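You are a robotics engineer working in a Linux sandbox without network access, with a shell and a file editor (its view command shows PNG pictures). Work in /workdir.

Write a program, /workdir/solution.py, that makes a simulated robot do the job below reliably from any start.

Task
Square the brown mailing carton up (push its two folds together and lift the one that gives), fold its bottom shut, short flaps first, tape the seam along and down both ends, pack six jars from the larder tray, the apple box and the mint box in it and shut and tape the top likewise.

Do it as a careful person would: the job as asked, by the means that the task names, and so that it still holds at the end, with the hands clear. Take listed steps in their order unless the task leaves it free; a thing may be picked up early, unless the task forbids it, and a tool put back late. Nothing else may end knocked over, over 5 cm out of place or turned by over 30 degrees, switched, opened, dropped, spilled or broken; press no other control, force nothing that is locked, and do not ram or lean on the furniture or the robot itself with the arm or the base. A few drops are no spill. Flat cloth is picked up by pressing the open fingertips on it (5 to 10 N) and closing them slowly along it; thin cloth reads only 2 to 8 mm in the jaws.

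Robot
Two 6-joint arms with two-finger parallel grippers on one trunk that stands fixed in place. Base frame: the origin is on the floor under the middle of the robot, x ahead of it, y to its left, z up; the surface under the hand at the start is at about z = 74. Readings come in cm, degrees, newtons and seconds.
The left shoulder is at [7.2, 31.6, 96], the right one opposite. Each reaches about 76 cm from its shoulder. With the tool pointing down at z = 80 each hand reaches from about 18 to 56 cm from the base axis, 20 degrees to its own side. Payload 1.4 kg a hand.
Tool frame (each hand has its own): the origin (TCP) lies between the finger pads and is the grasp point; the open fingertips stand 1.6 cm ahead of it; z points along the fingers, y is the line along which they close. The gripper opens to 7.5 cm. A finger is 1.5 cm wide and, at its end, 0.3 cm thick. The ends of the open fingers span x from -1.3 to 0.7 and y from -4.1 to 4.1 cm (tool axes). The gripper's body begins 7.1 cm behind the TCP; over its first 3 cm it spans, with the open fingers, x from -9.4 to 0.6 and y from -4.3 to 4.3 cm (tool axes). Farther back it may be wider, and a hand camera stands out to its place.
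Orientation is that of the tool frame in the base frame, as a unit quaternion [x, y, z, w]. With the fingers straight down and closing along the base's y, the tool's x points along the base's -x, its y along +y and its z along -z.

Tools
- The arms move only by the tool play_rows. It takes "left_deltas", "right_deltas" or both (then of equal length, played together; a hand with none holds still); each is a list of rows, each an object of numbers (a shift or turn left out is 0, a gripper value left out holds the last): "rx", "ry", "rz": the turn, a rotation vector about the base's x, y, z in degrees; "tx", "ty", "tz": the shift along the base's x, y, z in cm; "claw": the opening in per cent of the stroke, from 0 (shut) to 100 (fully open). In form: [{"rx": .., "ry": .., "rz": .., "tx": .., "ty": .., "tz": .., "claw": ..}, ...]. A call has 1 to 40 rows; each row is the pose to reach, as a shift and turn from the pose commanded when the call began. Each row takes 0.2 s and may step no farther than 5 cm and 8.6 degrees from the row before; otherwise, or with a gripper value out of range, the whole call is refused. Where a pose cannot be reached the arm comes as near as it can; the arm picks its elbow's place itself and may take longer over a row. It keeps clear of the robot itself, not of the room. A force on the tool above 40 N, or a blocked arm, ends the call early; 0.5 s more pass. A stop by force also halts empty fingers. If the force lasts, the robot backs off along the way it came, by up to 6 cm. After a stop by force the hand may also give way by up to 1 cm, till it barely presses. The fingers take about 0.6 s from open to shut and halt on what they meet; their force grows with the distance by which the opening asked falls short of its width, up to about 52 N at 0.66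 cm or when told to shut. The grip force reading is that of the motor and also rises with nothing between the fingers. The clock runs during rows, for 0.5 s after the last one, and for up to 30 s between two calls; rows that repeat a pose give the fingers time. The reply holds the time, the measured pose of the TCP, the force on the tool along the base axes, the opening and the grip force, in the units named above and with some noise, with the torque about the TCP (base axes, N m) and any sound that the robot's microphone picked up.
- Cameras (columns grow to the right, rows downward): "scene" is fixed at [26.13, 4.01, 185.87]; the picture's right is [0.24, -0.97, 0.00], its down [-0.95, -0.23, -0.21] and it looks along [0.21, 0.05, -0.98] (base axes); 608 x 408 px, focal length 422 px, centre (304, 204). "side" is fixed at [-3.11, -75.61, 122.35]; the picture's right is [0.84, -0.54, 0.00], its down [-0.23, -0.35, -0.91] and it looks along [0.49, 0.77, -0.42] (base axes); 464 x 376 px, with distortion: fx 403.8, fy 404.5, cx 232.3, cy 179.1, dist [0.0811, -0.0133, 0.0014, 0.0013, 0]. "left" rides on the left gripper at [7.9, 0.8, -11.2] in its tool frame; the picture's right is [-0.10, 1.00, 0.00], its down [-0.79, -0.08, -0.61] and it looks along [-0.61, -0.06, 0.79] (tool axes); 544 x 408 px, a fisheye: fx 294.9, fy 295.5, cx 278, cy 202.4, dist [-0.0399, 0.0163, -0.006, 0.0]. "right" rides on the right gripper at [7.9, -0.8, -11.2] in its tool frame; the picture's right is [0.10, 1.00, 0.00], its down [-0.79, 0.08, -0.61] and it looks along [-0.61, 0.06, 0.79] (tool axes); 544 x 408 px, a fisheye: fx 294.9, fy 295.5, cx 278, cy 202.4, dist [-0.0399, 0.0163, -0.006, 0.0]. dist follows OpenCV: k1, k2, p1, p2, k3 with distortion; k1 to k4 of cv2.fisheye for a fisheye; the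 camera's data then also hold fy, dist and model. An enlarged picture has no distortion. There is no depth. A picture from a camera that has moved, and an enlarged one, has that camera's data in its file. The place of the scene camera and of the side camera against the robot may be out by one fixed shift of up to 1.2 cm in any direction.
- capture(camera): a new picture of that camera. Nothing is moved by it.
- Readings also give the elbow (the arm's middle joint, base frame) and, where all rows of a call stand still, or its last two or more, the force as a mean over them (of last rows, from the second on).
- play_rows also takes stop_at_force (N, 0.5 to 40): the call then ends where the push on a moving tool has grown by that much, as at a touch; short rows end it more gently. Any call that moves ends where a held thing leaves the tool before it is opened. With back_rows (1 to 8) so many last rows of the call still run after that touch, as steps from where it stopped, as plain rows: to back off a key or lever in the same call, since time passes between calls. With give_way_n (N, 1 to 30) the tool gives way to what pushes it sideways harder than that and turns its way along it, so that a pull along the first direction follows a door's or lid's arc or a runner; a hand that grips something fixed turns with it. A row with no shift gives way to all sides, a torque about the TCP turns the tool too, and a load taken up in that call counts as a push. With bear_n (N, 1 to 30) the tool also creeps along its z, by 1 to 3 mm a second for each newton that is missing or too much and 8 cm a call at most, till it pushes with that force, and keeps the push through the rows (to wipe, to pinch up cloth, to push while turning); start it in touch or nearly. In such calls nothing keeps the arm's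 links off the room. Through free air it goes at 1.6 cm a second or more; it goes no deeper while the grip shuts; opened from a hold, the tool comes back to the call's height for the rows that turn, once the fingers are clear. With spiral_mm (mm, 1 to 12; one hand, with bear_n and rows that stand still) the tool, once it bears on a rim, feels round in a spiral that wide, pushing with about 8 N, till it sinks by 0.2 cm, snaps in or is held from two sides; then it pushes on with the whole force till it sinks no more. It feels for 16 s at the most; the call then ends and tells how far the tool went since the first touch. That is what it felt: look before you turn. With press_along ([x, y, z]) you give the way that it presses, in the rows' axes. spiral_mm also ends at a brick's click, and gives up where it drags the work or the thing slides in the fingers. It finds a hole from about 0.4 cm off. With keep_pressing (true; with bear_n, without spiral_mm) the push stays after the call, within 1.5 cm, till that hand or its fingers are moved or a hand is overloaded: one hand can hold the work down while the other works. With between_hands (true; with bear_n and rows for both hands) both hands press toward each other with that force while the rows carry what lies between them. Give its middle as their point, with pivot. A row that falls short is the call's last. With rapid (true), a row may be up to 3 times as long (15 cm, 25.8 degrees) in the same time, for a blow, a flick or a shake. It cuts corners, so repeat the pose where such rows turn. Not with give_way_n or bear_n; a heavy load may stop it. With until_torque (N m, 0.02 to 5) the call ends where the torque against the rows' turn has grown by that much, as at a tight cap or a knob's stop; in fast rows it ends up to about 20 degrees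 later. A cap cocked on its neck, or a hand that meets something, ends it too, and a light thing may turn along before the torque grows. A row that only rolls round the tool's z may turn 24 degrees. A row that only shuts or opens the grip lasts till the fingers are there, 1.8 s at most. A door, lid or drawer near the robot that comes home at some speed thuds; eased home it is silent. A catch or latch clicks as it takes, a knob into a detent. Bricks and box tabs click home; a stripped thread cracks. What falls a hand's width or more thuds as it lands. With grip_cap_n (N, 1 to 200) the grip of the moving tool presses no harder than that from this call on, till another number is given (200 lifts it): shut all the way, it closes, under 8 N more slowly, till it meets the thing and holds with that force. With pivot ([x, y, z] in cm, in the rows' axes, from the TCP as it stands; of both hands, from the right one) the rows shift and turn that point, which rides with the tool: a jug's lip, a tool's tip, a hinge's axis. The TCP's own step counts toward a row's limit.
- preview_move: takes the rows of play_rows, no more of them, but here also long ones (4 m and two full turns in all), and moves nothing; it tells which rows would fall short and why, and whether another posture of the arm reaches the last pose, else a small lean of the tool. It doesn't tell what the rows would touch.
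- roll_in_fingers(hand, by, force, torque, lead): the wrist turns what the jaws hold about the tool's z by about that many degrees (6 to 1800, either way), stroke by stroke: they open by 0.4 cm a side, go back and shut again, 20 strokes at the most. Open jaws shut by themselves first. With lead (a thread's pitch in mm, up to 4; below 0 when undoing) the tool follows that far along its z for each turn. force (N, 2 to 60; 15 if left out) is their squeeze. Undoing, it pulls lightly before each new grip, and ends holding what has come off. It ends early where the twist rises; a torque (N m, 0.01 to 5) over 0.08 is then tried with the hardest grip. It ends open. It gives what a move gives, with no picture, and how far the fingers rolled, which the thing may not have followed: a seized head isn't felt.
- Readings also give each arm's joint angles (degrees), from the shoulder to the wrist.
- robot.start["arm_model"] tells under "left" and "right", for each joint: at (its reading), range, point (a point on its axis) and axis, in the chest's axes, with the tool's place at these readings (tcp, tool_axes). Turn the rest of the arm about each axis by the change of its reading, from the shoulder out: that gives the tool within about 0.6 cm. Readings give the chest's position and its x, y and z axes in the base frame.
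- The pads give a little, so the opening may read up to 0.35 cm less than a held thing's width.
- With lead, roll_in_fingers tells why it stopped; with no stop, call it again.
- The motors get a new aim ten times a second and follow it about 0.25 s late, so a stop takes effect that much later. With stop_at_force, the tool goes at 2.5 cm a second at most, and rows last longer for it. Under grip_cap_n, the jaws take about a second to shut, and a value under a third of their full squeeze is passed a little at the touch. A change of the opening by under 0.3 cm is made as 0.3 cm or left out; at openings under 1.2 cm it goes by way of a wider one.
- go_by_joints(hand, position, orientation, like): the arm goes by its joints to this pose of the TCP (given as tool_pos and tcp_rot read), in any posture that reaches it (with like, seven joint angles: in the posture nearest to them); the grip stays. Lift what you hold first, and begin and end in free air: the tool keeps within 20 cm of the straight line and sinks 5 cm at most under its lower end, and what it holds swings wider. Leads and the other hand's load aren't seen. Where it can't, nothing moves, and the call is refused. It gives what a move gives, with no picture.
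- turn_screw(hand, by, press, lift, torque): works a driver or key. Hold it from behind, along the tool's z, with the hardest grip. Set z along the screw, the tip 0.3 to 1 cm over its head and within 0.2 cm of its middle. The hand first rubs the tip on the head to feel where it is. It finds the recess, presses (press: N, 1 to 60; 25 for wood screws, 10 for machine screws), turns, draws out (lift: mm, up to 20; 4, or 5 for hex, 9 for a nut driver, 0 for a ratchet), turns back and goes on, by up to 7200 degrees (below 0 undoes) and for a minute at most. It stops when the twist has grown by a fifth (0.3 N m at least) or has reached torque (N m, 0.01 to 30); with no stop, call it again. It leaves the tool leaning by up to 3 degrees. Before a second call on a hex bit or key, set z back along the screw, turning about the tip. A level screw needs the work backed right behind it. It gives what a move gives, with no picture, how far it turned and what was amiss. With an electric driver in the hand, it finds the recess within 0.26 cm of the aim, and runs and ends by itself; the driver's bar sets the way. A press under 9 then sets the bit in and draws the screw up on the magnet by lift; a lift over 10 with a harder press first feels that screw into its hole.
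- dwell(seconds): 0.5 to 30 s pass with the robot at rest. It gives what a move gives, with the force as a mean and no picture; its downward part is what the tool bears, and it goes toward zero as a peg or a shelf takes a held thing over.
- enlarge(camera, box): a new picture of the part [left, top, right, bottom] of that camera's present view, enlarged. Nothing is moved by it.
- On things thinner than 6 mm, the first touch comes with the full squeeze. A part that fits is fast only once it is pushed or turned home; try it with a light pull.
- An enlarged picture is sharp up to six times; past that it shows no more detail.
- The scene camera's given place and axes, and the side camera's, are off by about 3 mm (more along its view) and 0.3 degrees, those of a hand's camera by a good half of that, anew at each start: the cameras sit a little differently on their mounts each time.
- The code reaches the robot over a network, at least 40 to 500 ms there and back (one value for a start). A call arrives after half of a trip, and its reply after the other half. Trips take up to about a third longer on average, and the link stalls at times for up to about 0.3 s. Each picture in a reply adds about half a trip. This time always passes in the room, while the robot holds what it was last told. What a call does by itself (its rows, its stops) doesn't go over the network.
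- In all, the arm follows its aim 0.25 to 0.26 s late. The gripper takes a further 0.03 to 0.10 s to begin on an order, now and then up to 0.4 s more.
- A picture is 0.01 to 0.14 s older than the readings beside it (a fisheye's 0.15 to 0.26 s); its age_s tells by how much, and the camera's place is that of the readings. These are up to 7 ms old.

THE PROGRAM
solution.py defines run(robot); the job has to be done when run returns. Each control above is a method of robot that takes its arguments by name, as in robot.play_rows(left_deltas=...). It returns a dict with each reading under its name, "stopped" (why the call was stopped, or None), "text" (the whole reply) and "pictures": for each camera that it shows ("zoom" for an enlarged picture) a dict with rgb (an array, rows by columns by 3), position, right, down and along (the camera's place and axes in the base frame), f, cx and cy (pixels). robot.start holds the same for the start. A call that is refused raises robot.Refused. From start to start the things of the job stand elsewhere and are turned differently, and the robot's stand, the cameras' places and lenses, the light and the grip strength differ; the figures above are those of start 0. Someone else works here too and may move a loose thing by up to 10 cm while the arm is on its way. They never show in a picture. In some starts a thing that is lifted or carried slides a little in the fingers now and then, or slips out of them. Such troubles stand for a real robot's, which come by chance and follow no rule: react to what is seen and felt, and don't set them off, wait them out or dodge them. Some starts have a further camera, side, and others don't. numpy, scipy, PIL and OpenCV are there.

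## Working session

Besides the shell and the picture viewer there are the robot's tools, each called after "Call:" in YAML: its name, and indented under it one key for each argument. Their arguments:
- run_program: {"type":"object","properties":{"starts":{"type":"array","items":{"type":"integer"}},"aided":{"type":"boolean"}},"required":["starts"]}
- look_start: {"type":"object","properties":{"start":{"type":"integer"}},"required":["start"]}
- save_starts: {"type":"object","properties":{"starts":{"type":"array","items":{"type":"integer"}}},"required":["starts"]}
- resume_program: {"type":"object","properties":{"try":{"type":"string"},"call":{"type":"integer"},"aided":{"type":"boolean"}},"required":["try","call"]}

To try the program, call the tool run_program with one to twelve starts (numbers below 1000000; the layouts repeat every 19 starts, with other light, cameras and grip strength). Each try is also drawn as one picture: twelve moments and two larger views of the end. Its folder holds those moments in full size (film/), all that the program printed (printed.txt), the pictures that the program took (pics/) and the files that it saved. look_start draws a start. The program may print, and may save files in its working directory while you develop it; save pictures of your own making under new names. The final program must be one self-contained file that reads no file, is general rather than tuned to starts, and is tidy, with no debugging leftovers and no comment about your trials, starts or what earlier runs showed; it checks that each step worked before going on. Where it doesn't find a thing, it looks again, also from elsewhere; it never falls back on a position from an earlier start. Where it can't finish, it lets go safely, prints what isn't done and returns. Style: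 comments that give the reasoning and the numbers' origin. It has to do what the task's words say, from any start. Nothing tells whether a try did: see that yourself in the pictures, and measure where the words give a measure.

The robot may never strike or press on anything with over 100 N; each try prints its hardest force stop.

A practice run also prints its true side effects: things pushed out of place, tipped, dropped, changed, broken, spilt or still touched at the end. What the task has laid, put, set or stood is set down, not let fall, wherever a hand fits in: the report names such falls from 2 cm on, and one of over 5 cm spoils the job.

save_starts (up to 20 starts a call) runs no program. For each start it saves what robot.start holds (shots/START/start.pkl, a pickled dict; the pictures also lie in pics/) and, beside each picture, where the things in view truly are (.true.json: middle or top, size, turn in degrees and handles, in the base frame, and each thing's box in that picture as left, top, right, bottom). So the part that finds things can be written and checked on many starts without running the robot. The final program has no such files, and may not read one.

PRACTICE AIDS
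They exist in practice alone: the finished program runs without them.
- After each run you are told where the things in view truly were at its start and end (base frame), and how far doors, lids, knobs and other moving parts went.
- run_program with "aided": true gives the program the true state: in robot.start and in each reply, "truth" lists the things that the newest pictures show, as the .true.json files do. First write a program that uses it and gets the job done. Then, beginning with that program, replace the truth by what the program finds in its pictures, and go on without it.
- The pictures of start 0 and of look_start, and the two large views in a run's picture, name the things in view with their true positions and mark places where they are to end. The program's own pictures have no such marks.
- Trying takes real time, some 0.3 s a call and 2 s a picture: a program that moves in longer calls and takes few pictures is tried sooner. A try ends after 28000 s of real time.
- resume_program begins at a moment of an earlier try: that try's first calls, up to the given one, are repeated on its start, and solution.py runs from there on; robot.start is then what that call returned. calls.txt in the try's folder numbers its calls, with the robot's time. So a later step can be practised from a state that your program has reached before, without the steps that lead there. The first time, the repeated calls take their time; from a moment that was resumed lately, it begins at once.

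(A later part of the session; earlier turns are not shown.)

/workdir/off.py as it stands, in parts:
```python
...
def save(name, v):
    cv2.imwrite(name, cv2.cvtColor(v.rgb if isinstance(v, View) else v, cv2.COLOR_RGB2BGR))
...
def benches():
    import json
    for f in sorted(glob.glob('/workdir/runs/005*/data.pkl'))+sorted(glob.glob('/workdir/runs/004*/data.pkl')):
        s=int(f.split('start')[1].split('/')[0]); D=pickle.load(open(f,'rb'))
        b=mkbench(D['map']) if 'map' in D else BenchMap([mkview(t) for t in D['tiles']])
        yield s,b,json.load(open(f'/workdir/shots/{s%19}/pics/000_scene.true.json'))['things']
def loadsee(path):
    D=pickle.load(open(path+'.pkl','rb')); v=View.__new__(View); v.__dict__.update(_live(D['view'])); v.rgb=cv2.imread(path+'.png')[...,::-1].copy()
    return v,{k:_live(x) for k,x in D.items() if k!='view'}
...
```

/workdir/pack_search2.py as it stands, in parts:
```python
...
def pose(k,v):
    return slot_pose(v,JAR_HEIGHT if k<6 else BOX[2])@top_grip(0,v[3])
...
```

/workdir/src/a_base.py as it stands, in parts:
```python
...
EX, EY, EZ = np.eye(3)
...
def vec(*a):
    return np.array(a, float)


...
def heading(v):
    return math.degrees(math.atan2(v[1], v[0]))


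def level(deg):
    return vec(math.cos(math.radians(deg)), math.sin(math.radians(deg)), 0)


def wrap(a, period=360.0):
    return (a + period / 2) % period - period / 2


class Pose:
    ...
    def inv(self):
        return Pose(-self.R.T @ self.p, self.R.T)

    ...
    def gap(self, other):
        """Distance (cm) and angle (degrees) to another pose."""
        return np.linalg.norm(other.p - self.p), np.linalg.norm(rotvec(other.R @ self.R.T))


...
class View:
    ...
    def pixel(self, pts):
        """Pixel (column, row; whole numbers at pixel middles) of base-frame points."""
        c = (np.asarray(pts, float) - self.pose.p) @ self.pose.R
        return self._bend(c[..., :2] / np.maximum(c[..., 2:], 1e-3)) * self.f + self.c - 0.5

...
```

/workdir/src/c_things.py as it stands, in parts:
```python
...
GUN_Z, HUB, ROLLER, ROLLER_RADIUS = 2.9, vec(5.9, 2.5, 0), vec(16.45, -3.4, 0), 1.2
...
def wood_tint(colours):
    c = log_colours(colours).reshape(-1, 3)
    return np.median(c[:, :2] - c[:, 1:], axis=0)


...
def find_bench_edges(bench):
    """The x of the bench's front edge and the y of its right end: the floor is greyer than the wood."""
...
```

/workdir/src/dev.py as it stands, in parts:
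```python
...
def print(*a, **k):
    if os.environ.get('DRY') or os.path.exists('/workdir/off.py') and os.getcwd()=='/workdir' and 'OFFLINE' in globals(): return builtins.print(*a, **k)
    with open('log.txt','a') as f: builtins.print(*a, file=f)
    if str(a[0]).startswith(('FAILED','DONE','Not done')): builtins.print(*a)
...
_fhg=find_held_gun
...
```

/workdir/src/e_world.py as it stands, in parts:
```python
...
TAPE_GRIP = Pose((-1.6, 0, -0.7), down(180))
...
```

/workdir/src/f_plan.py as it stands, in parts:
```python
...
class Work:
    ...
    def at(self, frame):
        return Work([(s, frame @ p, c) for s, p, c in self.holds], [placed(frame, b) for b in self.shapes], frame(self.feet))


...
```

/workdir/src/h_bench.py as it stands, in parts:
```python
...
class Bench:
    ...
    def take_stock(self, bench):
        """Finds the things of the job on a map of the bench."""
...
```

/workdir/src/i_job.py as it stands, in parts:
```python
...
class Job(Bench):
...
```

```bash
cd /workdir && cat src/dev.py; cat exp/all.py; cat off.py; cat build.sh log.sh
```

```text
# ---- dev helpers
FLUSH=1
import pickle, os, time, sys, io
np.set_printoptions(precision=2, suppress=True, linewidth=200)
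NCALL = [0]; LAST = {}
import builtins
def print(*a, **k):
    if os.environ.get('DRY') or os.path.exists('/workdir/off.py') and os.getcwd()=='/workdir' and 'OFFLINE' in globals(): return builtins.print(*a, **k)
    with open('log.txt','a') as f: builtins.print(*a, file=f)
    if str(a[0]).startswith(('FAILED','DONE','Not done')): builtins.print(*a)
_call = Rig.call
def _counted(self, name, **a):
    r = _call(self, name, **a)
    NCALL[0] += 1
    if r.get('stopped'): print('  [%d] %s STOPPED: %s' % (NCALL[0], name, r['stopped'][:90]))
    if name == 'play_rows':
        for l in r['text'].split('\n'):
            if l.split(':')[0].split('_')[0] not in ('left','right','time','chest position','chest axes') and l.strip() and 'joints allow' not in l and not l.startswith('stop'): print('  [%d] |' % NCALL[0], l[:300])
    if 'truth' in r:
        Rig.truth = r['truth']
        for x in Rig.truth: LAST[x['name']] = x
    if 'time' in r: Rig.time = r['time']
    with open('states.pkl', 'ab') as f: pickle.dump((NCALL[0], _plain(self.arms), Rig.truth), f)
    return r
Rig.call = _counted
Rig.truth = []; Rig.time = 0
_play = Rig.play
def _checked(self, tracks, **o):
    for s, tr in tracks.items():
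        rooms = [self.arms[s].room(p, f) for p, c, f in tr]
        if min(rooms) < 0.5:
            k = int(np.argmin(rooms)); print('  [%d] LIMIT %s room %.1f at row %d/%d' % (NCALL[0] + 1, s, rooms[k], k, len(tr)), tr[k][0].p, self.arms[s].joints_for(tr[k][0], tr[k][2]).round(0))
    return _play(self, tracks, **o)
Rig.play = _checked
def show(rig, tag, sides=SIDES):
    for s in sides:
        a = rig.arms[s]
        print('[%d] %s %s aim' % (NCALL[0], tag, s[0]), a.aim.p.round(1), 'err', a.at.p - a.aim.p, rotvec(a.at.R @ a.aim.R.T).round(1), 'F', a.force.round(0), 'gap', a.gap, 'q', a.q.round(0).astype(int))
def truth(name, t=None):
    return [x for x in (t or Rig.truth) if x['name'] == name]
def tshow(tag=''):
    o = []
    for x in Rig.truth:
        n = x['name'].replace('brown mailing carton', 'C')
        if 'now' in x: o.append('%s=%.0f' % (n[2:].replace(' flap','').replace(' bottom','B').replace(' top','T').replace(' wall','W'), x['now']))
        elif n in ('C', 'red tape gun'): o.append('%s %s yaw %.0f tilt %s' % (n, x['centre'], x['yaw'], x.get('tilt')))
    print('[%d] T %s:' % (NCALL[0], tag), '; '.join(sorted(o)))
def save(name, v):
    cv2.imwrite(name + '.png', cv2.cvtColor(v.rgb if isinstance(v, View) else v, cv2.COLOR_RGB2BGR))
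NSNAP = [0]
def snap(rig, p, half=22, cams=('scene', 'side'), tag=''):
    for cam in cams:
        if cam in SIDES: z = rig.look(cam)
        elif cam == 'scene': z = rig.close_up(np.array(p, float), half)
        else:
            v = getattr(rig, 'sideview', None)
            if v is None: continue
            c = v.pixel(p); h = half * v.f[0] / np.linalg.norm(v.pose.p - p)
            H, W = v.rgb.shape[:2]
            hw, hh = min(h * W / H, W / 2), min(h, H / 2)
            c = np.clip(c, [hw, hh], [W - hw, H - hh])
            z = rig.zoom(cam, [c[0] - hw, c[1] - hh, c[0] + hw, c[1] + hh])
        save('s%02d_%s_%s' % (NSNAP[0], tag, cam), z); NSNAP[0] += 1
    tshow(tag)
def _plain(o):
    if isinstance(o, (Pose, View, Arm, ArmModel, Rig, Job)) or type(o).__module__ == Pose.__module__ and hasattr(o, '__dict__') and not isinstance(o, type):
        return ('__obj__', type(o).__name__, {k: _plain(v) for k, v in o.__dict__.items() if k not in ('robot', 'left', 'right') or not isinstance(o, Rig)})
    if isinstance(o, dict): return {k: _plain(v) for k, v in o.items()}
    if isinstance(o, list): return [_plain(v) for v in o]
    if isinstance(o, tuple): return tuple(_plain(v) for v in o)
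    return o
def _live(o):
    if isinstance(o, tuple) and len(o) == 3 and isinstance(o[0], str) and o[0] == '__obj__':
        c = globals()[o[1]]; x = c.__new__(c); x.__dict__.update({k: _live(v) for k, v in o[2].items()}); return x
    if isinstance(o, dict): return {k: _live(v) for k, v in o.items()}
    if isinstance(o, list): return [_live(v) for v in o]
    if isinstance(o, tuple): return tuple(_live(v) for v in o)
    return o
def checkpoint(job, name):
    job.rig.call('dwell', seconds=0.5)
    job.truth_ = Rig.truth
    pickle.dump((NCALL[0], _plain(job)), open('ck_%s.pkl' % name, 'wb'))
    print('CHECKPOINT', name, 'call', NCALL[0], 'time', Rig.time)
def begin(robot, run=None, name=None, at=None):
    if run is None:
        job = Job(robot)
        if 'side' in robot.start['pictures']: job.rig.sideview = View(robot.start['pictures']['side'])
        return job
    NCALL[0], o = pickle.load(open('/workdir/runs/%s/ck_%s.pkl' % (run, name), 'rb'))
    job = _live(o); rig = job.rig
    rig.robot = robot; rig.left, rig.right = rig.arms['left'], rig.arms['right']
    for a in rig.arms.values():
        a.__dict__.setdefault('adrift',True); a.__dict__.setdefault('held',np.zeros((0,4)))
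        if not hasattr(a,'push'): a.load, a.contact, a.push, a.lag = (np.zeros(3), 0.0), TIP, np.zeros(3), np.zeros(6)
    if not hasattr(rig,'obstacles'): rig.obstacles={"bench": Block(Pose((50, 0, TABLE - 20)), (200, 300, 40)),"stand": Block(Pose((0, 0, 80)), (32, 86, 8))}
    Rig.truth = getattr(job, 'truth_', None) or robot.start.get('truth', [])
    if at:
        with open('/workdir/runs/%s/states.pkl' % at[0], 'rb') as f:
            while NCALL[0] != at[1] or f.tell() == 0: NCALL[0], arms, Rig.truth = pickle.load(f)
        rig.arms = _live(arms); rig.left, rig.right = rig.arms['left'], rig.arms['right']
    for x in Rig.truth: LAST[x['name']] = x
    return job
def jacobian(side, q):
    T0 = arm_frames(side, q)[-1]; J = np.zeros((6, 6))
    for k in range(6):
        d = np.zeros(6); d[k] = 0.01; T = arm_frames(side, q + d)[-1]
        J[:, k] = np.r_[(T.p - T0.p) / 100, np.radians(rotvec(T.R @ T0.R.T))] / math.radians(0.01)
    return J

def tframe():
    t = truth('brown mailing carton inside')[0]
    return place(t['top'][0], t['top'][1], t['yaw'] + 90) @ Pose((4.2, -7.5, 0))
def theta():
    w = [x['now'] if 'back' not in x['name'] else 180 - x['now'] for x in Rig.truth if 'wall' in x['name']]
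    return round(w[0], 1) if w else None
def tbox(T=None):
    """true frame of the carton: origin at the middle of the front wall's inner face; x to the top flaps, y to the left fold"""
    P = tparts(T)
    if '' not in P:
        for n, s in (('front bottom flap', 1), ('front top flap', -1)):
            if n in P: return place(*P[n]['pivot'][:2], wrap(heading(P[n]['axis']) + 90, 180)) @ Pose((4.8 * s, 0, 0))
        for n, s in (('back bottom flap', 1), ('back top flap', -1)):
            if n in P and P[n]['pivot'][2] < 76: return place(*P[n]['pivot'][:2], wrap(heading(P[n]['axis']) + 90, 180)) @ Pose((4.8 * s, 15.1, 0))
    t = P.get('') or LAST['brown mailing carton']
    return place(t['centre'][0], t['centre'][1], t['yaw'] + 90)
def tgun():
    t = LAST.get('red tape gun') or dict(centre=[53.1,-31.4,76.9], yaw=15.0)
    return place(t['centre'][0], t['centre'][1], t['yaw'], t['centre'][2]) @ Pose((-2.33, -1.62, 0))
def wrench(arm):
    """outside force and torque (about TCP, base axes) from the motors' lag"""
    return np.linalg.solve(jacobian(arm.side, arm.q).T, -arm.lag / ArmModel.SOFT)
def tall(*words):
    for x in Rig.truth:
        if any(w in x['name'] for w in words): print('   ', {k: v for k, v in x.items() if k != 'box'})
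def tstand():
    """true frame of the standing carton: on the table, x = long axis toward near-left"""
    t = truth('brown mailing carton')[0]; h = 135 + wrap(t['yaw'] - 135, 180)
    return place(*t['centre'][:2], h) @ Pose((0, -7.68 if t['centre'][2] > 83 else 7.68, 0))
def flaps(which='bottom'):
    return ' '.join('%s=%.0f' % (x['name'].split()[3][0].upper(), x['now']) for x in sorted(Rig.truth, key=lambda x: x['name']) if which + ' flap' in x['name'])
def arm_balls(side, pose, gap):
    return np.vstack([placed(pose, hand_shape(round(gap,1))), arm_shape(side, pose)])
def apart(a, b):
    return np.min(np.linalg.norm(a[:, None, :3] - b[None, :, :3], axis=-1) - a[:, None, 3] - b[None, :, 3])
def flap_block(S, out, half, z, a):
    side = np.cross(EZ, out); F = Pose(half * out + z * EZ, np.column_stack([out, side, EZ])).turned(side, -a)
    return Block(S @ F @ Pose((0.17, 0, 3.75)), (0.35, 14.4 if half > 10 else 22, 7.5))
_play2 = Rig.play
def _apart(self, tracks, **o):
    n = len(next(iter(tracks.values()))); worst = (99, 0)
    for k in range(n):
        e = {s: tracks[s][k][:2] if s in tracks else (a.aim, a.claw) for s, a in self.arms.items()}
        worst = min(worst, (apart(*[arm_balls(s, p, c * .075) for s, (p, c) in e.items()]), k))
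    if worst[0] < 0.3: print('  [%d] LIMIT arms apart %.1f at row %d/%d' % (NCALL[0] + 1, *worst, n))
    return _play2(self, tracks, **o)
if os.environ.get('DRY'): Rig.play = _apart

# ---- whole-job helpers
DRY=bool(os.environ.get('DRY')); AIDED=[True]; NSEE=[0]
def _note(self,*w): print('[%d] %.0fs'%(NCALL[0],Rig.time),*[x.round(2) if isinstance(x,np.ndarray) else round(x,2) if isinstance(x,float) else x for x in w])
Bench.note=_note
C_='brown mailing carton'
def tparts(T=None): return {x['name'][len(C_)+1:]:x for x in (Rig.truth if T is None else T) if x['name'].startswith(C_)}
def tcarton(c,T=None,off=np.zeros(3)):
    """true pose (fitted to the truth's centres and hinges), flap angles (None where unknown) and misfit of a carton"""
    T=tparts(T); up=c.height==ON_BOTTOM; which,other=('top','bottom') if up else ('bottom','top')
    names=['left','right']+(['front','back'] if up else ['back','front'])
    ang=[T[n+' '+which+' flap']['now'] if n+' '+which+' flap' in T else None for n in names]
    th=[x['now'] if 'back' not in k else 180-x['now'] for k,x in T.items() if 'wall' in k]; th=[x['now'] if 'left' not in k else 180-x['now'] for k,x in T.items() if 'wall' in k]
    skew=(90-th[0]) if th else 0.0; pts=[]; dirs=[]
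    for k,n in enumerate(names):
        b=FACING[k]*(HALF_LONG if k<2 else HALF_WIDE)+(k>=2)*HALF_WIDE*math.sin(math.radians(skew))*(-EX if n=='back' else EX)*1.0
        for key,f,z in ((n+' '+which+' flap','pivot',c.height-.4*(k<2)),(n+' '+other+' flap','pivot',c.height-DEEP+.4*(k<2)),(n+' wall' if n!='front' else '','centre',c.height-DEEP/2)):
            if key in T:
                pts.append((b+z*EZ,np.array(T[key][f])+off))
                if k>=2 and f=='pivot': dirs.append(heading(T[key]['axis']))
    if '' in T: dirs.append(T['']['yaw'] if abs(c.pose.R[2,2])>.5 else T['']['yaw'])
    if not pts: return None,ang,skew,0
    A,B=map(np.array,zip(*pts)); h0=heading(c.pose.R[:,0])
    def res(v):
        P=c.pose.shifted(vec(v[0],v[1],0)).turned(EZ,v[2]); return np.r_[(P(A)-B).ravel(),[wrap(h0+v[2]-d,180)/5 for d in dirs[:1] if abs(wrap(h0-d,180))<40],v[2]*.001]
    r=optimize.least_squares(res,np.zeros(3)); v=r.x
    return c.pose.shifted(vec(v[0],v[1],0)).turned(EZ,v[2]),ang,skew,float(np.abs(r.fun).max())
def ttube(c,T,off):
    """truth for any state: fits pose and skew to the hinge middles and wall middles"""
    P=tparts(T); up=c.height==ON_BOTTOM; which,other=('top','bottom') if up else ('bottom','top'); names=['left','right']+(['front','back'] if up else ['back','front'])
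    ang=[P[n+' '+which+' flap']['now'] if n+' '+which+' flap' in P else None for n in names]
    pts=[];dirs=[]
    for k,n in enumerate(names):
        for key,f,z in ((n+' '+which+' flap','pivot',0),(n+' '+other+' flap','pivot',DEEP-.8*(k<2)),(n+' wall' if n!='front' else '','centre',DEEP/2-.4*(k<2))):
            if key in P:
                pts.append((k,z,np.array(P[key][f])+off))
                if f=='pivot' and abs(P[key]['axis'][2])<.5: dirs.append((k,heading(P[key]['axis'])))
    if not pts: return None,ang,0
    def make(v): return c.changed(c.pose.shifted(vec(v[0],v[1],0)).turned(EZ,v[2]),skew=c.skew+v[3])
    def res(v):
        W=make(v).panels(); return np.r_[np.ravel([W[k][0](0,0,z)-p for k,z,p in pts]),[wrap(heading(W[k][0].R[:,1])-d,180)/5 for k,d in dirs],v[2]*.002,v[3]*.002]
    r=optimize.least_squares(res,np.zeros(4)); t=make(r.x); t.angles=[a if b is None else b for a,b in zip(c.angles,ang)]
    return t,ang,float(np.abs(r.fun).max())
def dump(name,view,**d):
    cv2.imwrite(name+'.png',view.rgb[...,::-1])
    pickle.dump(dict(view=_plain({k:x for k,x in view.__dict__.items() if k not in ('rgb','points','seen')}),truth=Rig.truth,**_plain(d)),open(name+'.pkl','wb'))
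def _note2(self,*w):
    if w[0]!='fit': return _note(self,*w)
    view,fit=w[1:]; c=fit.carton; g=self.carton; d=g.pose.R.T@(c.middle-g.middle); o=''
    dump('see%03d'%NCALL[0],view,guess=g,fit=c,off=self.off,arms=self.rig.arms)
    if AIDED[0]:
        t,ang,bad=ttube(c,None,self.off)
        if t is not None: o='| err %s %.0f A %s sk %.0f bad %.1f'%((c.middle-t.middle)[:2].round(1),wrap(heading(c.pose.R[:,0])-heading(t.pose.R[:,0])),[None if a is None else round(a) for a in ang],t.skew,bad)
    _note(self,'C %s%s at (%.1f %.1f %.0f) moved %s %.0f s %.0f/%.2f A %s sk %.0f'%('L' if c.lying else 'SU'[c.height==ON_BOTTOM],'T'*c.taped,*c.middle[:2],heading(c.pose.R[:,0]),d.round(1),wrap(heading(c.pose.R[:,0])-heading(g.pose.R[:,0])),fit.score,fit.share,[round(a) for a in c.angles],c.skew),o)
Bench.note=_note2; Bench.off=np.zeros(3)
def tthing(job,thing,near):
    n='red tape gun' if isinstance(thing,Gun) else 'jar' if isinstance(thing,Jar) else thing.name
    return min(truth(n),key=lambda t:np.linalg.norm(t['centre']+job.off-near),default=None)
_search=Bench.search
def _search2(self,thing,view,near,half):
    r=_search(self,thing,view,near,half); mid=vec(2.33,1.62,0) if isinstance(thing,Gun) else thing.middle
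    t=tthing(self,thing,(r or thing.pose)(mid)) if AIDED[0] else None
    dump('find%03d'%NCALL[0],view,name=thing.name,near=near,half=half,things=self.things,true=t,off=self.off,corner=self.corner)
    _note(self,'search',thing.name,'F'*thing.fallen,view.model or 'scene','NONE' if r is None else 'moved %s up %s'%((r(mid)-thing.pose(mid))[:2].round(1),r.R[2].round(1)),'' if t is None else '| true %s yaw %.0f tilt %s'%(np.round(t['centre']+self.off,1),t['yaw'],t.get('tilt'))+('' if r is None else ' err %s'%(r(mid)-t['centre']-self.off).round(1)))
    return r
Bench.search=_search2
_fhg=find_held_gun
def find_held_gun(view,gun):
    dump('held%03d'%NCALL[0],view,gun=gun); return _fhg(view,gun)
_pack=Job.pack
def _pack2(self,side,names,slot):
    _pack(self,side,names,slot)
    if DRY or not AIDED[0]: return
    P=self.carton.pose; o=[(np.linalg.norm(P.inv()(t['centre']+self.off)[:2]-slot[:2]),P.inv()(t['centre']+self.off),t) for t in Rig.truth if t['name'] in ('jar',*BOXES)]
    if o: d,p,t=min(o,key=lambda e:e[0]); _note(self,'   true place off',p[:2]-slot[:2],'z',p[2],'tilt',t.get('tilt'))
Job.pack=_pack2
def stages(robot,first=0,last=99,run=None,fix=lambda job:0):
    AIDED[0]='truth' in robot.start
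    job=begin(robot,run,str(first-1)) if run else begin(robot)
    fix(job); steps=job.steps()
    for k in range(first,min(last+1,len(steps))):
        print('=====',k,steps[k][0],'call',NCALL[0],'t %.0f'%Rig.time); t0=time.process_time(); STAGE[0]=k
        try: job.persist(steps[k][1])
        except Failed as e:
            print('FAILED',k,steps[k][0],e)
            if not DRY: snap(job.rig,vec(42,-4,82),half=30); job.give_up()
            return job
        if k==0 and not DRY:
            job.off=np.zeros(3)
            if AIDED[0]: job.off=job.flat.p-(tbox(robot.start['truth']+list(LAST.values()))@Pose((0,-7.55,0))).p
            print('corner',job.corner,'off',job.off,{n:(t.pose.p[:2].round(1).tolist(),round(heading(t.pose.R[:,0]))) for n,t in job.things.items() if isinstance(t,Thing)})
        if k==1: print(*['%s (%.1f %.1f %.0f)'%(n,*p.p[:2],heading(p.R[:,0])) for n in ('flat','lane','standing','spot','upright','parking') for p in [getattr(job,n,None)] if p],'cpu %.0f'%(time.process_time()-t0))
        if not DRY: checkpoint(job,str(k))
    print('DONE up to',k); return job
STAGE=[0]
def find_ck(robot):
    """the newest checkpoint that this resumed start comes from"""
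    import glob, re
    t=robot.start['time']; out=[]
    for f in glob.glob('/workdir/runs/*/printed.txt')+glob.glob('/workdir/runs/*/log.txt'):
        for m in re.finditer(r'CHECKPOINT (\d+) call (\d+) time ([\d.]+)',open(f).read()):
            run=f.split('/')[-2]
            if abs(float(m[3])-t)<3:
                A=pickle.load(open('/workdir/runs/%s/ck_%s.pkl'%(run,m[1]),'rb'))[1][2]['rig'][2]['arms']
                out.append((round(abs(float(m[3])-t)+sum(np.linalg.norm(A[s][2]['read'][2]['p']-robot.start[s+'_tool_pos']) for s in SIDES),2),-int(run[:3]),run,int(m[1])))
    print('RESUME',min(out)); return min(out)[2:]
def resume(robot,last=99,fix=lambda job:0):
    if robot.start['time']<1: return stages(robot,0,last)
    run,k=find_ck(robot); return stages(robot,k+1,last,run,fix)

def run(robot):
    resume(robot,99)
import glob,pickle
OFFLINE=1
for f in sorted(glob.glob('/workdir/src/[a-z]_*.py'))+['/workdir/src/dev.py']: exec(open(f).read())
np.set_printoptions(precision=2, suppress=True, linewidth=200)
def mkview(d):
    v=View.__new__(View); v.__dict__.update(d); v.pose=Pose(*d['pose']); return v
def save(name, v):
    cv2.imwrite(name, cv2.cvtColor(v.rgb if isinstance(v, View) else v, cv2.COLOR_RGB2BGR))
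def loadpic(path):
    import json
    d=json.load(open(path+'.json')); d['rgb']=cv2.cvtColor(cv2.imread(path+'.png'),cv2.COLOR_BGR2RGB); return View(d)
def ortho(v,z,x0,x1,y0,y1,res):
    X,Y=np.meshgrid(np.arange(x1,x0,-res),np.arange(y1,y0,-res),indexing='ij')
    P=np.stack([X,Y,np.full_like(X,z)],-1)
    px=v.pixel(P).astype(np.float32)
    ok=(((P-v.pose.p)@v.pose.R)[...,2]>1)&(px[...,0]>=0)&(px[...,1]>=0)&(px[...,0]<v.rgb.shape[1]-1)&(px[...,1]<v.rgb.shape[0]-1)
    return cv2.remap(v.rgb,px[...,0],px[...,1],cv2.INTER_LINEAR)*ok[...,None].astype(np.uint8),ok
def mkbench(d):
    b=BenchMap.__new__(BenchMap); b.__dict__.update(d); b.pose=Pose(*d['pose']); b.points=grid(Pose((0,0,TABLE)),b.XS,b.YS,b.RES); return b
def benches():
    import json
    for f in sorted(glob.glob('/workdir/runs/005*/data.pkl'))+sorted(glob.glob('/workdir/runs/004*/data.pkl')):
        s=int(f.split('start')[1].split('/')[0]); D=pickle.load(open(f,'rb'))
        b=mkbench(D['map']) if 'map' in D else BenchMap([mkview(t) for t in D['tiles']])
        yield s,b,json.load(open(f'/workdir/shots/{s%19}/pics/000_scene.true.json'))['things']
def loadsee(path):
    D=pickle.load(open(path+'.pkl','rb')); v=View.__new__(View); v.__dict__.update(_live(D['view'])); v.rgb=cv2.imread(path+'.png')[...,::-1].copy()
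    return v,{k:_live(x) for k,x in D.items() if k!='view'}
def drawballs(v,img,balls,col):
    m=np.zeros(img.shape[:2],np.uint8)
    for b in balls: cv2.circle(m,tuple(int(round(c*8)) for c in v.pixel(b[:3])),int(8*b[3]*cm_in_pixels(v,b[:3])),1,-1,shift=3)
    cv2.drawContours(img,cv2.findContours(m,cv2.RETR_LIST,cv2.CHAIN_APPROX_NONE)[0],-1,col,1)
#!/bin/bash
# build.sh exp/file.py : dev build
cd /workdir; cat src/[a-z]_*.py src/dev.py $1 > solution.py; python3 -m py_compile solution.py
#!/bin/bash
# log.sh run [from-stage-regex] [n]
grep -v "^CHECK\|^corner\|moved \[ *-\?0\. \+-\?0\. *\]" $(ls runs/$1/log.txt runs/$1/printed.txt 2>/dev/null | head -1) | sed 's/array(//g; s/play_rows STOPPED: stopped in//; s/np.float64//g; s/carton moved/C/; s/the force on the tool //; s/ F \[.*//' | cut -c1-150 | sed -n "/${2:-=====}/,\$p" | head -${3:-150}
```

```bash
cd /workdir && cat > k.py <<'EOF'
exec(open('off.py').read())
import time
class R: pass
for s,b,T in benches():
    t0=time.time()
    job=Job.__new__(Job); job.things={}; job.rig=R(); job.rig.wood={}
    middle = b.seen & (np.abs(b.points[..., 1]) < 45) & (np.abs(b.points[..., 0] - 55) < 20)
    b.wood=wood_tint(b.rgb[middle])
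    job.corner=vec(*find_bench_edges(b))
    try: job.take_stock(b)
    except Failed as e: print(s,'FAILED',e); continue
    out=[]
    for n,t in job.things.items():
        if not isinstance(t,Thing): continue
        nm='red tape gun' if isinstance(t,Gun) else 'jar' if isinstance(t,Jar) else n
        mid=vec(2.33,1.62,0) if isinstance(t,Gun) else t.middle
        c=[x for x in T if x['name']==nm]
        if not c: out.append(n+' ?'); continue
        x=min(c,key=lambda x:np.linalg.norm(x['centre']-t.pose(mid)))
        out.append('%s %s%s'%(n[:5],(t.pose(mid)-x['centre'])[:2].round(1),'' if nm=='jar' else ' %.0f'%wrap(heading(t.pose.R[:,0])-x['yaw'],180)))
    print(s,job.corner,'%.0fs'%(time.time()-t0),' '.join(out))
EOF
OMP_NUM_THREADS=1 python3 k.py
```

```text
19 [ 18.55 -56.05] 2s tape gun ? jar 1 [ 0.3 -0. ] jar 2 [ 0.3 -0. ] jar 3 [ 0.4 -0. ] jar 4 [ 0.3 -0.1] jar 5 [0.3 0. ] jar 6 [0.4 0.1] apple [ 0.2 -0.2] 2 mint  [ 0.3 -0.2] 2
20 [ 28.3  -71.65] 2s tape gun ? jar 1 [-0.2 -0.5] jar 2 [-0.2 -0.4] jar 3 [-0.2 -0.5] jar 4 [-0.2 -0.5] jar 5 [-0.2 -0.4] jar 6 [-0.2 -0.4] apple [ 0.1 -1.1] 3 mint  [ 0.1 -1.1] 1
21 [ 23.8 -65.5] 2s tape gun ? jar 1 [0.3 0.4] jar 2 [0.3 0.5] jar 3 [0.3 0.5] jar 4 [0.3 0.4] jar 5 [0.4 0.6] jar 6 [0.4 0.5] apple [0.2 0.4] 1 mint  [0.2 0.4] -0
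22 [ 23.65 -65.35] 2s tape gun ? jar 1 [ 0.  -0.1] jar 2 [ 0.2 -0.1] jar 3 [ 0.  -0.1] jar 4 [ 0.1 -0.1] jar 5 [ 0.2 -0. ] jar 6 [ 0.1 -0.2] apple [0.3 0.3] -0 mint  [0.2 0.2] -2
27 [ 16.6  -65.35] 2s tape gun ? jar 1 [0.7 0.1] jar 2 [0.7 0.1] jar 3 [0.6 0.1] jar 4 [0.7 0.1] jar 5 [0.7 0.1] jar 6 [0.7 0.1] apple [1.  0.5] 3 mint  [1.  0.4] 3
28 [ 33.55 -61.75] 2s tape gun ? jar 1 [ 0.  -0.4] jar 2 [-0.  -0.4] jar 3 [ 0.  -0.4] jar 4 [ 0.  -0.4] jar 5 [ 0.  -0.3] jar 6 [ 0.1 -0.4] apple [ 0.1 -0.8] -0 mint  [ 0.1 -0.8] 1
29 [ 18.85 -61.15] 2s tape gun ? jar 1 [0.4 0. ] jar 2 [0.3 0.1] jar 3 [0.4 0. ] jar 4 [0.4 0.1] jar 5 [0.3 0. ] jar 6 [0.3 0.1] apple [ 0.2 -0.1] -2 mint  [ 0.3 -0.1] -1
32 [ 23.35 -55.45] 2s tape gun ? jar 1 [-0.   0.3] jar 2 [-0.1  0.3] jar 3 [-0.1  0.3] jar 4 [-0.   0.3] jar 5 [0.  0.4] jar 6 [-0.1  0.3] apple [-0.   0.3] 0 mint  [-0.1  0.4] 0
12 [ 17.5  -55.15] 2s tape  [-0.9  0.6] 1 jar 1 [-0.9  0.4] jar 2 [-0.9  0.4] jar 3 [-0.9  0.4] jar 4 [-0.9  0.5] jar 5 [-0.9  0.4] jar 6 [-0.8  0.5] apple [-1.   0.6] -1 mint  [-1.   0.7] 1
18 [ 18.25 -61.  ] 2s tape  [-0.1 -0.4] 1 jar 1 [ 0.  -0.4] jar 2 [-0.1 -0.5] jar 3 [-0.  -0.5] jar 4 [ 0.1 -0.4] jar 5 [ 0.1 -0.5] jar 6 [-0.  -0.5] apple [-0.2 -0.3] 2 mint  [-0.4 -0.4] 1
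6 [ 22.6  -70.45] 2s tape gun ? jar 1 [-0.4  0.9] jar 2 [-0.4  1. ] jar 3 [-0.6  1. ] jar 4 [-0.6  1.1] jar 5 [-0.4  0.9] jar 6 [-0.4  1. ] apple [-0.6  0.6] 0 mint  [-0.6  0.5] -0
```

```bash
cd /workdir && ls runs | tail -30; ls runs/059_start44 | tr '\n' ' ' | cut -c1-1500; du -sh runs; df -h /workdir | tail -1
```

```text
045_start2
046_start2
047_start2
048_start2
049_start2
050_start2
051_start2
052_start2
053_start2
054_start2
055_start19
055_start2
055_start28
056_start19
057_start19
058_start2
058_start24
058_start25
058_start28
058_start39
059_start41
059_start42
059_start43
059_start44
059_start46
059_start47
059_start51
059_start52
059_start57
059_start58
calls.txt ck_0.pkl ck_1.pkl ck_10.pkl ck_11.pkl ck_2.pkl ck_3.pkl ck_4.pkl ck_5.pkl ck_6.pkl ck_7.pkl ck_8.pkl ck_9.pkl film film.png find040.pkl find040.png find043.pkl find043.png find141.pkl find141.png find209.pkl find209.png find226.pkl find226.png find243.pkl find243.png find260.pkl find260.png find277.pkl find277.png find294.pkl find294.png find307.pkl find307.png find325.pkl find325.png find342.pkl find342.png find355.pkl find355.png find411.pkl find411.png find452.pkl find452.png find465.pkl find465.png held049.pkl held049.png held148.pkl held148.png held173.pkl held173.png held216.pkl held216.png held233.pkl held233.png held250.pkl held250.png held267.pkl held267.png held284.pkl held284.png held300.pkl held300.png held314.pkl held314.png held332.pkl held332.png held348.pkl held348.png held362.pkl held362.png held418.pkl held418.png held443.pkl held443.png held458.pkl held458.png log.txt pics printed.txt see058_flat.pkl see058_flat.png see075_tube.pkl see075_tube.png see085_tube.pkl see085_tube.png see088_carton.pkl see088_carton.png see090_carton.pkl see090_carton.png see098_carton.pkl see098_carton.png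 see101_carton.pkl see101_carton.png see105_carton.pkl see105_carton.png see107_carton.pkl see107_carton.png see111_carton.pkl see111_carton.png see115_carton.pkl see115_carton.png see121_carton.pkl see121_carton.png see124_carton.pkl see124_carton.png see130_carton.pkl see130_carton.png see134_carton.pkl see134_carton.png see147_carton.pkl see147_carton.png see179_ca
2.1G	runs
/dev/vda        252G  3.9G   78G   5% /
```

```bash
cd /workdir && cat > k.py <<'EOF'
exec(open('off.py').read())
import time
D=pickle.load(open('runs/059_start44/held148.pkl','rb')); print(D.keys()); print({k:(v if k not in ('truth','view') else '') for k,v in D.items()}.__repr__()[:900])
D=pickle.load(open('runs/059_start44/find141.pkl','rb')); print(D.keys()); print({k:(v if k not in ('truth','view') else '') for k,v in D.items()}.__repr__()[:1500])
EOF
OMP_NUM_THREADS=1 python3 k.py; grep -n "held" -A12 src_ctx10/dev.py | head -60
```

```text
dict_keys(['view', 'thing', 'grip', 'arm', 'true', 'd'])
{'view': '', 'thing': ('__obj__', 'Thing', {'name': 'gun', 'pose': ('__obj__', 'Pose', {'p': array([ 32.16, -64.14,  76.9 ]), 'R': array([[ 0.94, -0.35,  0.  ],
       [ 0.35,  0.94,  0.  ],
       [ 0.  ,  0.  ,  1.  ]])}), 'balls': array([[  9.9 ,   2.5 ,  -1.5 ,   1.35],
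       [  9.5 ,   4.24,  -1.5 ,   1.35],
       [  8.39,   5.63,  -1.5 ,   1.35],
       [  6.79,   6.4 ,  -1.5 ,   1.35],
       [  5.01,   6.4 ,  -1.5 ,   1.35],
       [  3.41,   5.63,  -1.5 ,   1.35],
       [  2.3 ,   4.24,  -1.5 ,   1.35],
       [  1.9 ,   2.5 ,  -1.5 ,   1.35],
       [  2.3 ,   0.76,  -1.5 ,   1.35],
       [  3.41,  -0.63,  -1.5 ,   1.35],
       [  5.01,  -1.4 ,  -1.5 ,   1.35],
       [  6.79,  -1.4 ,  -1.5 ,   1.35],
       [  8.39,  -0.63,  -1.5 ,   1.35],
       [  9.5 ,   0.76,  -1.5 ,   1.35],
       [  9.9 ,   2.5 ,   1.3 ,   1.35],
       [  9.5 ,   4.24,   1.3 ,   1.35],
       [  
dict_keys(['view', 'thing', 'true', 'things'])
{'view': '', 'thing': ('__obj__', 'Thing', {'name': 'gun', 'pose': ('__obj__', 'Pose', {'p': array([ 32. , -64. ,  76.9]), 'R': array([[ 0.94, -0.34,  0.  ],
       [ 0.34,  0.94,  0.  ],
       [ 0.  ,  0.  ,  1.  ]])}), 'balls': array([[  9.9 ,   2.5 ,  -1.5 ,   1.35],
       [  9.5 ,   4.24,  -1.5 ,   1.35],
       [  8.39,   5.63,  -1.5 ,   1.35],
       [  6.79,   6.4 ,  -1.5 ,   1.35],
       [  5.01,   6.4 ,  -1.5 ,   1.35],
       [  3.41,   5.63,  -1.5 ,   1.35],
       [  2.3 ,   4.24,  -1.5 ,   1.35],
       [  1.9 ,   2.5 ,  -1.5 ,   1.35],
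       [  2.3 ,   0.76,  -1.5 ,   1.35],
       [  3.41,  -0.63,  -1.5 ,   1.35],
       [  5.01,  -1.4 ,  -1.5 ,   1.35],
       [  6.79,  -1.4 ,  -1.5 ,   1.35],
       [  8.39,  -0.63,  -1.5 ,   1.35],
       [  9.5 ,   0.76,  -1.5 ,   1.35],
       [  9.9 ,   2.5 ,   1.3 ,   1.35],
       [  9.5 ,   4.24,   1.3 ,   1.35],
       [  8.39,   5.63,   1.3 ,   1.35],
       [  6.79,   6.4 ,   1.3 ,   1.35],
       [  5.01,   6.4 ,   1.3 ,   1.35],
       [  3.41,   5.63,   1.3 ,   1.35],
       [  2.3 ,   4.24,   1.3 ,   1.35],
       [  1.9 ,   2.5 ,   1.3 ,   1.35],
       [  2.3 ,   0.76,   1.3 ,   1.35],
       [  3.41,  -0.63,   1.3 ,   1.35],
       [  5.01,  -1.4 ,   1.3 ,   1.35],
       [  6.79,  -1.4 ,   1.3 ,   1.35],
       [  8.39,  -0.63,   1.3 ,   1.35],
       [  9.5 ,   0.76,   1.3 ,   1.35],
       [-12.  ,   0.  ,   0.  ,   1.3 ],
       [-10.8 ,   0.  ,   0.  ,   1.3 ],
       [ -9.6 ,   0.  ,   0.  ,   1.3 ]
95:        a.__dict__.setdefault('adrift',True); a.__dict__.setdefault('held',np.zeros((0,4)))
96-        if not hasattr(a,'push'): a.load, a.contact, a.push, a.lag = (np.zeros(3), 0.0), TIP, np.zeros(3), np.zeros(6)
97-    if not hasattr(rig,'obstacles'): rig.obstacles={"bench": Block(Pose((50, 0, TABLE - 20)), (200, 300, 40)),"stand": Block(Pose((0, 0, 80)), (32, 86, 8))}
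98-    Rig.truth = getattr(job, 'truth_', None) or robot.start.get('truth', [])
99-    if at:
100-        with open('/workdir/runs/%s/states.pkl' % at[0], 'rb') as f:
101-            while NCALL[0] != at[1] or f.tell() == 0: NCALL[0], arms, Rig.truth = pickle.load(f)
102-        rig.arms = _live(arms); rig.left, rig.right = rig.arms['left'], rig.arms['right']
103-    for x in Rig.truth: LAST[x['name']] = x
104-    return job
105-def jacobian(side, q):
106-    T0 = arm_frames(side, q)[-1]; J = np.zeros((6, 6))
107-    for k in range(6):
--
274:    cv2.imwrite('held%03d.png'%NCALL[0],v.rgb[...,::-1])
275:    pickle.dump(dict(view=_plain({k:x for k,x in v.__dict__.items() if k!='rgb'}),thing=_plain(thing),grip=_plain(grip),arm=_plain(arm),true=t,d=d),open('held%03d.pkl'%NCALL[0],'wb'))
276:    self.note('held',thing.name,'off in tool',d.round(1),'tilt',t and t.get('tilt'),'gap',arm.gap)
277-    return np.linalg.norm(d)>1.6
278-if not hasattr(Bench,'slid'): Bench.slid=_slid
```

```bash
cd /workdir && sed -n 262,278p src_ctx10/dev.py; cat > k.py <<'EOF'
exec(open('off.py').read())
import time
for f in sorted(glob.glob('runs/059*/held*.pkl')):
    v,D=loadsee(f[:-4])
    if D['thing'].name!='gun': continue
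    g=D['grip']
    if g.gap(TAPE_GRIP)[1]>1: continue
    meant=D['arm'].at@g.inv()
    if meant.R[2,0]>-0.7: continue
    t0=time.time(); found,score=_fhg(v,meant)
    t=D['true']; mid=vec(2.33,1.62,0)
    print(f[5:-4],'score %.2f'%score,'roller',((meant.inv()@found)(ROLLER)-ROLLER).round(1),'centre',((meant.inv()@found)(mid)-mid).round(1),'| true centre',None if t is None else (meant.R.T@(np.array(t['centre'])-meant(mid))).round(1),t and t.get('tilt'),'meant tilt %.0f'%math.degrees(math.acos(meant.R[2,2])),'%.1fs'%(time.time()-t0))
EOF
OMP_NUM_THREADS=1 python3 k.py
```

```text
    self.rig.close_up(self.carton.pose(0,0,8),16); P=tcarton(self.carton,None,self.off)[0] or self.carton.pose
    o=[(np.linalg.norm(P.inv()(t['centre']+self.off)[:2]-slot[:2]),P.inv()(t['centre']+self.off),t) for t in Rig.truth if t['name'] in ('jar',*BOXES)]
    if o: d,p,t=min(o,key=lambda e:e[0]); self.note('   true place off',p[:2]-slot[:2],'z',p[2],'tilt',t.get('tilt'),'yaw',round(wrap(t['yaw']-heading(P.R[:,0])-slot[2],180)) if t['name']!='jar' else '')
Job.pack_one=_pack2

def _slid(self,side):
    if DRY: return False
    thing,grip=self.in_hand[side]; arm=self.rig.arms[side]; v=self.rig.look(side); want=arm.at@grip.inv()
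    mid=want(2.33,1.62,0) if thing.name=='gun' else want(0,0,-3.3 if thing.name not in BOXES else -3.6)
    n={'gun':'red tape gun'}.get(thing.name,'jar' if thing.name.startswith('jar') else thing.name)
    t=min(truth(n),key=lambda t:np.linalg.norm(t['centre']+self.off-mid),default=None)
    d=np.full(3,np.nan) if t is None else arm.at.R.T@(t['centre']+self.off-mid)
    cv2.imwrite('held%03d.png'%NCALL[0],v.rgb[...,::-1])
    pickle.dump(dict(view=_plain({k:x for k,x in v.__dict__.items() if k!='rgb'}),thing=_plain(thing),grip=_plain(grip),arm=_plain(arm),true=t,d=d),open('held%03d.pkl'%NCALL[0],'wb'))
    self.note('held',thing.name,'off in tool',d.round(1),'tilt',t and t.get('tilt'),'gap',arm.gap)
    return np.linalg.norm(d)>1.6
if not hasattr(Bench,'slid'): Bench.slid=_slid
059_start41/held173 score 0.13 roller [-0.6 -0.   4.1] centre [-0.3 -0.   1.2] | true centre [-0.  -0.6  0.1] 91 meant tilt 91 0.2s
059_start41/held478 score 0.14 roller [-0.5 -0.   4.2] centre [-0.2 -0.   1.2] | true centre [ 0.3 -0.6 -0.1] 90 meant tilt 90 0.2s
059_start41/held506 score 0.09 roller [ 0.2 -0.  -0.6] centre [ 0.2 -0.   0.2] | true centre [ 0.2 -0.7 -0.2] 91 meant tilt 90 0.2s
059_start42/held154 score -0.01 roller [ 3. -0. -0.] centre [ 3. -0. -0.] | true centre None None meant tilt 92 0.2s
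059_start43/held158 score 0.18 roller [-0.8  0.   4.1] centre [-0.5  0.   1.2] | true centre [ 0.5 -1.1  0.1] 91 meant tilt 91 0.2s
059_start44/held148 score 0.13 roller [0.1 0.  0. ] centre [ 0.2 -0.   0. ] | true centre [-0.3 -0.5 -0.2] 91 meant tilt 90 0.2s
059_start44/held418 score 0.16 roller [-0.3  0.  -1.5] centre [-0.2 -0.   0. ] | true centre [-0.3 -0.4 -0.3] 91 meant tilt 90 0.2s
059_start46/held153 score 0.03 roller [-0.1  0.   1.5] centre [-0.1  0.   0. ] | true centre [-0.5  0.2  0.4] 91 meant tilt 90 0.2s
059_start46/held396 score 0.13 roller [-0.9 -0.   4.1] centre [-0.6 -0.   1.1] | true centre [-0.4  0.1  0.1] 91 meant tilt 90 0.2s
059_start47/held155 score 0.14 roller [-0.3  0.  -1.3] centre [-0.3  0.  -0.6] | true centre [-0.4  0.5 -2.9] 107 meant tilt 90 0.2s
059_start47/held173 score 0.14 roller [-0.8 -0.   4.1] centre [-0.5  0.   1.2] | true centre [-0.5  0.6 -0.2] 91 meant tilt 90 0.2s
059_start47/held487 score 0.17 roller [-0.8  0.   3.7] centre [-0.5  0.   0.7] | true centre [-0.4  0.5 -0.6] 94 meant tilt 91 0.2s
059_start47/held529 score 0.09 roller [-1.1 -0.   4. ] centre [-0.8 -0.   1.1] | true centre [-0.4  0.4 -0.1] 91 meant tilt 90 0.2s
059_start47/held571 score 0.12 roller [-0.9 -0.   4.1] centre [-0.6 -0.   1.1] | true centre [-0.5  0.4 -0.3] 91 meant tilt 91 0.2s
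059_start51/held160 score 0.19 roller [-0.8  0.   4.1] centre [-0.5 -0.   1.2] | true centre [ 0.1 -0.9  0. ] 91 meant tilt 91 0.2s
059_start51/held403 score 0.21 roller [-0.8  0.   4.1] centre [-0.5  0.   1.2] | true centre [-0.1 -0.8 -0. ] 91 meant tilt 90 0.2s
059_start52/held156 score 0.11 roller [-0.5 -0.   4.2] centre [-0.2 -0.   1.2] | true centre [-0.1 -0.  -0.6] 90 meant tilt 90 0.2s
059_start52/held412 score 0.11 roller [-0.6  0.   4.1] centre [-0.3  0.   1.2] | true centre [-0.  -0.1 -0.5] 90 meant tilt 90 0.2s
059_start57/held167 score 0.21 roller [-0.3 -0.  -0.5] centre [-0.2 -0.   0.2] | true centre [-0.6 -0.3 -1. ] 91 meant tilt 90 0.2s
059_start57/held423 score 0.21 roller [-0.4  0.  -1.4] centre [-0.4 -0.   0. ] | true centre [-0.2 -0.  -1. ] 91 meant tilt 90 0.2s
```

```bash
cd /workdir && cat > k.py <<'EOF'
exec(open('off.py').read())
ims=[]
for f in ['41/held173','44/held148','46/held153','47/held155','47/held487','57/held167']:
    v,D=loadsee('runs/059_start'+f)
    meant=D['arm'].at@D['grip'].inv(); img=v.rgb.copy()
    ways = np.array([level(a) for a in range(0, 360, 8)])
    for r,z,c in ((3.85,2.4,(0,255,0)),(5.2,2.4,(0,255,255))):
        for p in v.pixel(meant(HUB+z*EZ+r*ways)): cv2.circle(img,tuple(p.round().astype(int).tolist()),1,c,-1)
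    for p in v.pixel(meant(np.linspace(ROLLER-2.4*EZ,ROLLER+2.4*EZ,5))): cv2.circle(img,tuple(p.round().astype(int).tolist()),2,(0,0,255),-1)
    ims.append(img)
save('v.png',np.vstack([np.hstack(ims[:3]),np.hstack(ims[3:])]))
EOF
OMP_NUM_THREADS=1 python3 k.py
```

```text
(no output)
```

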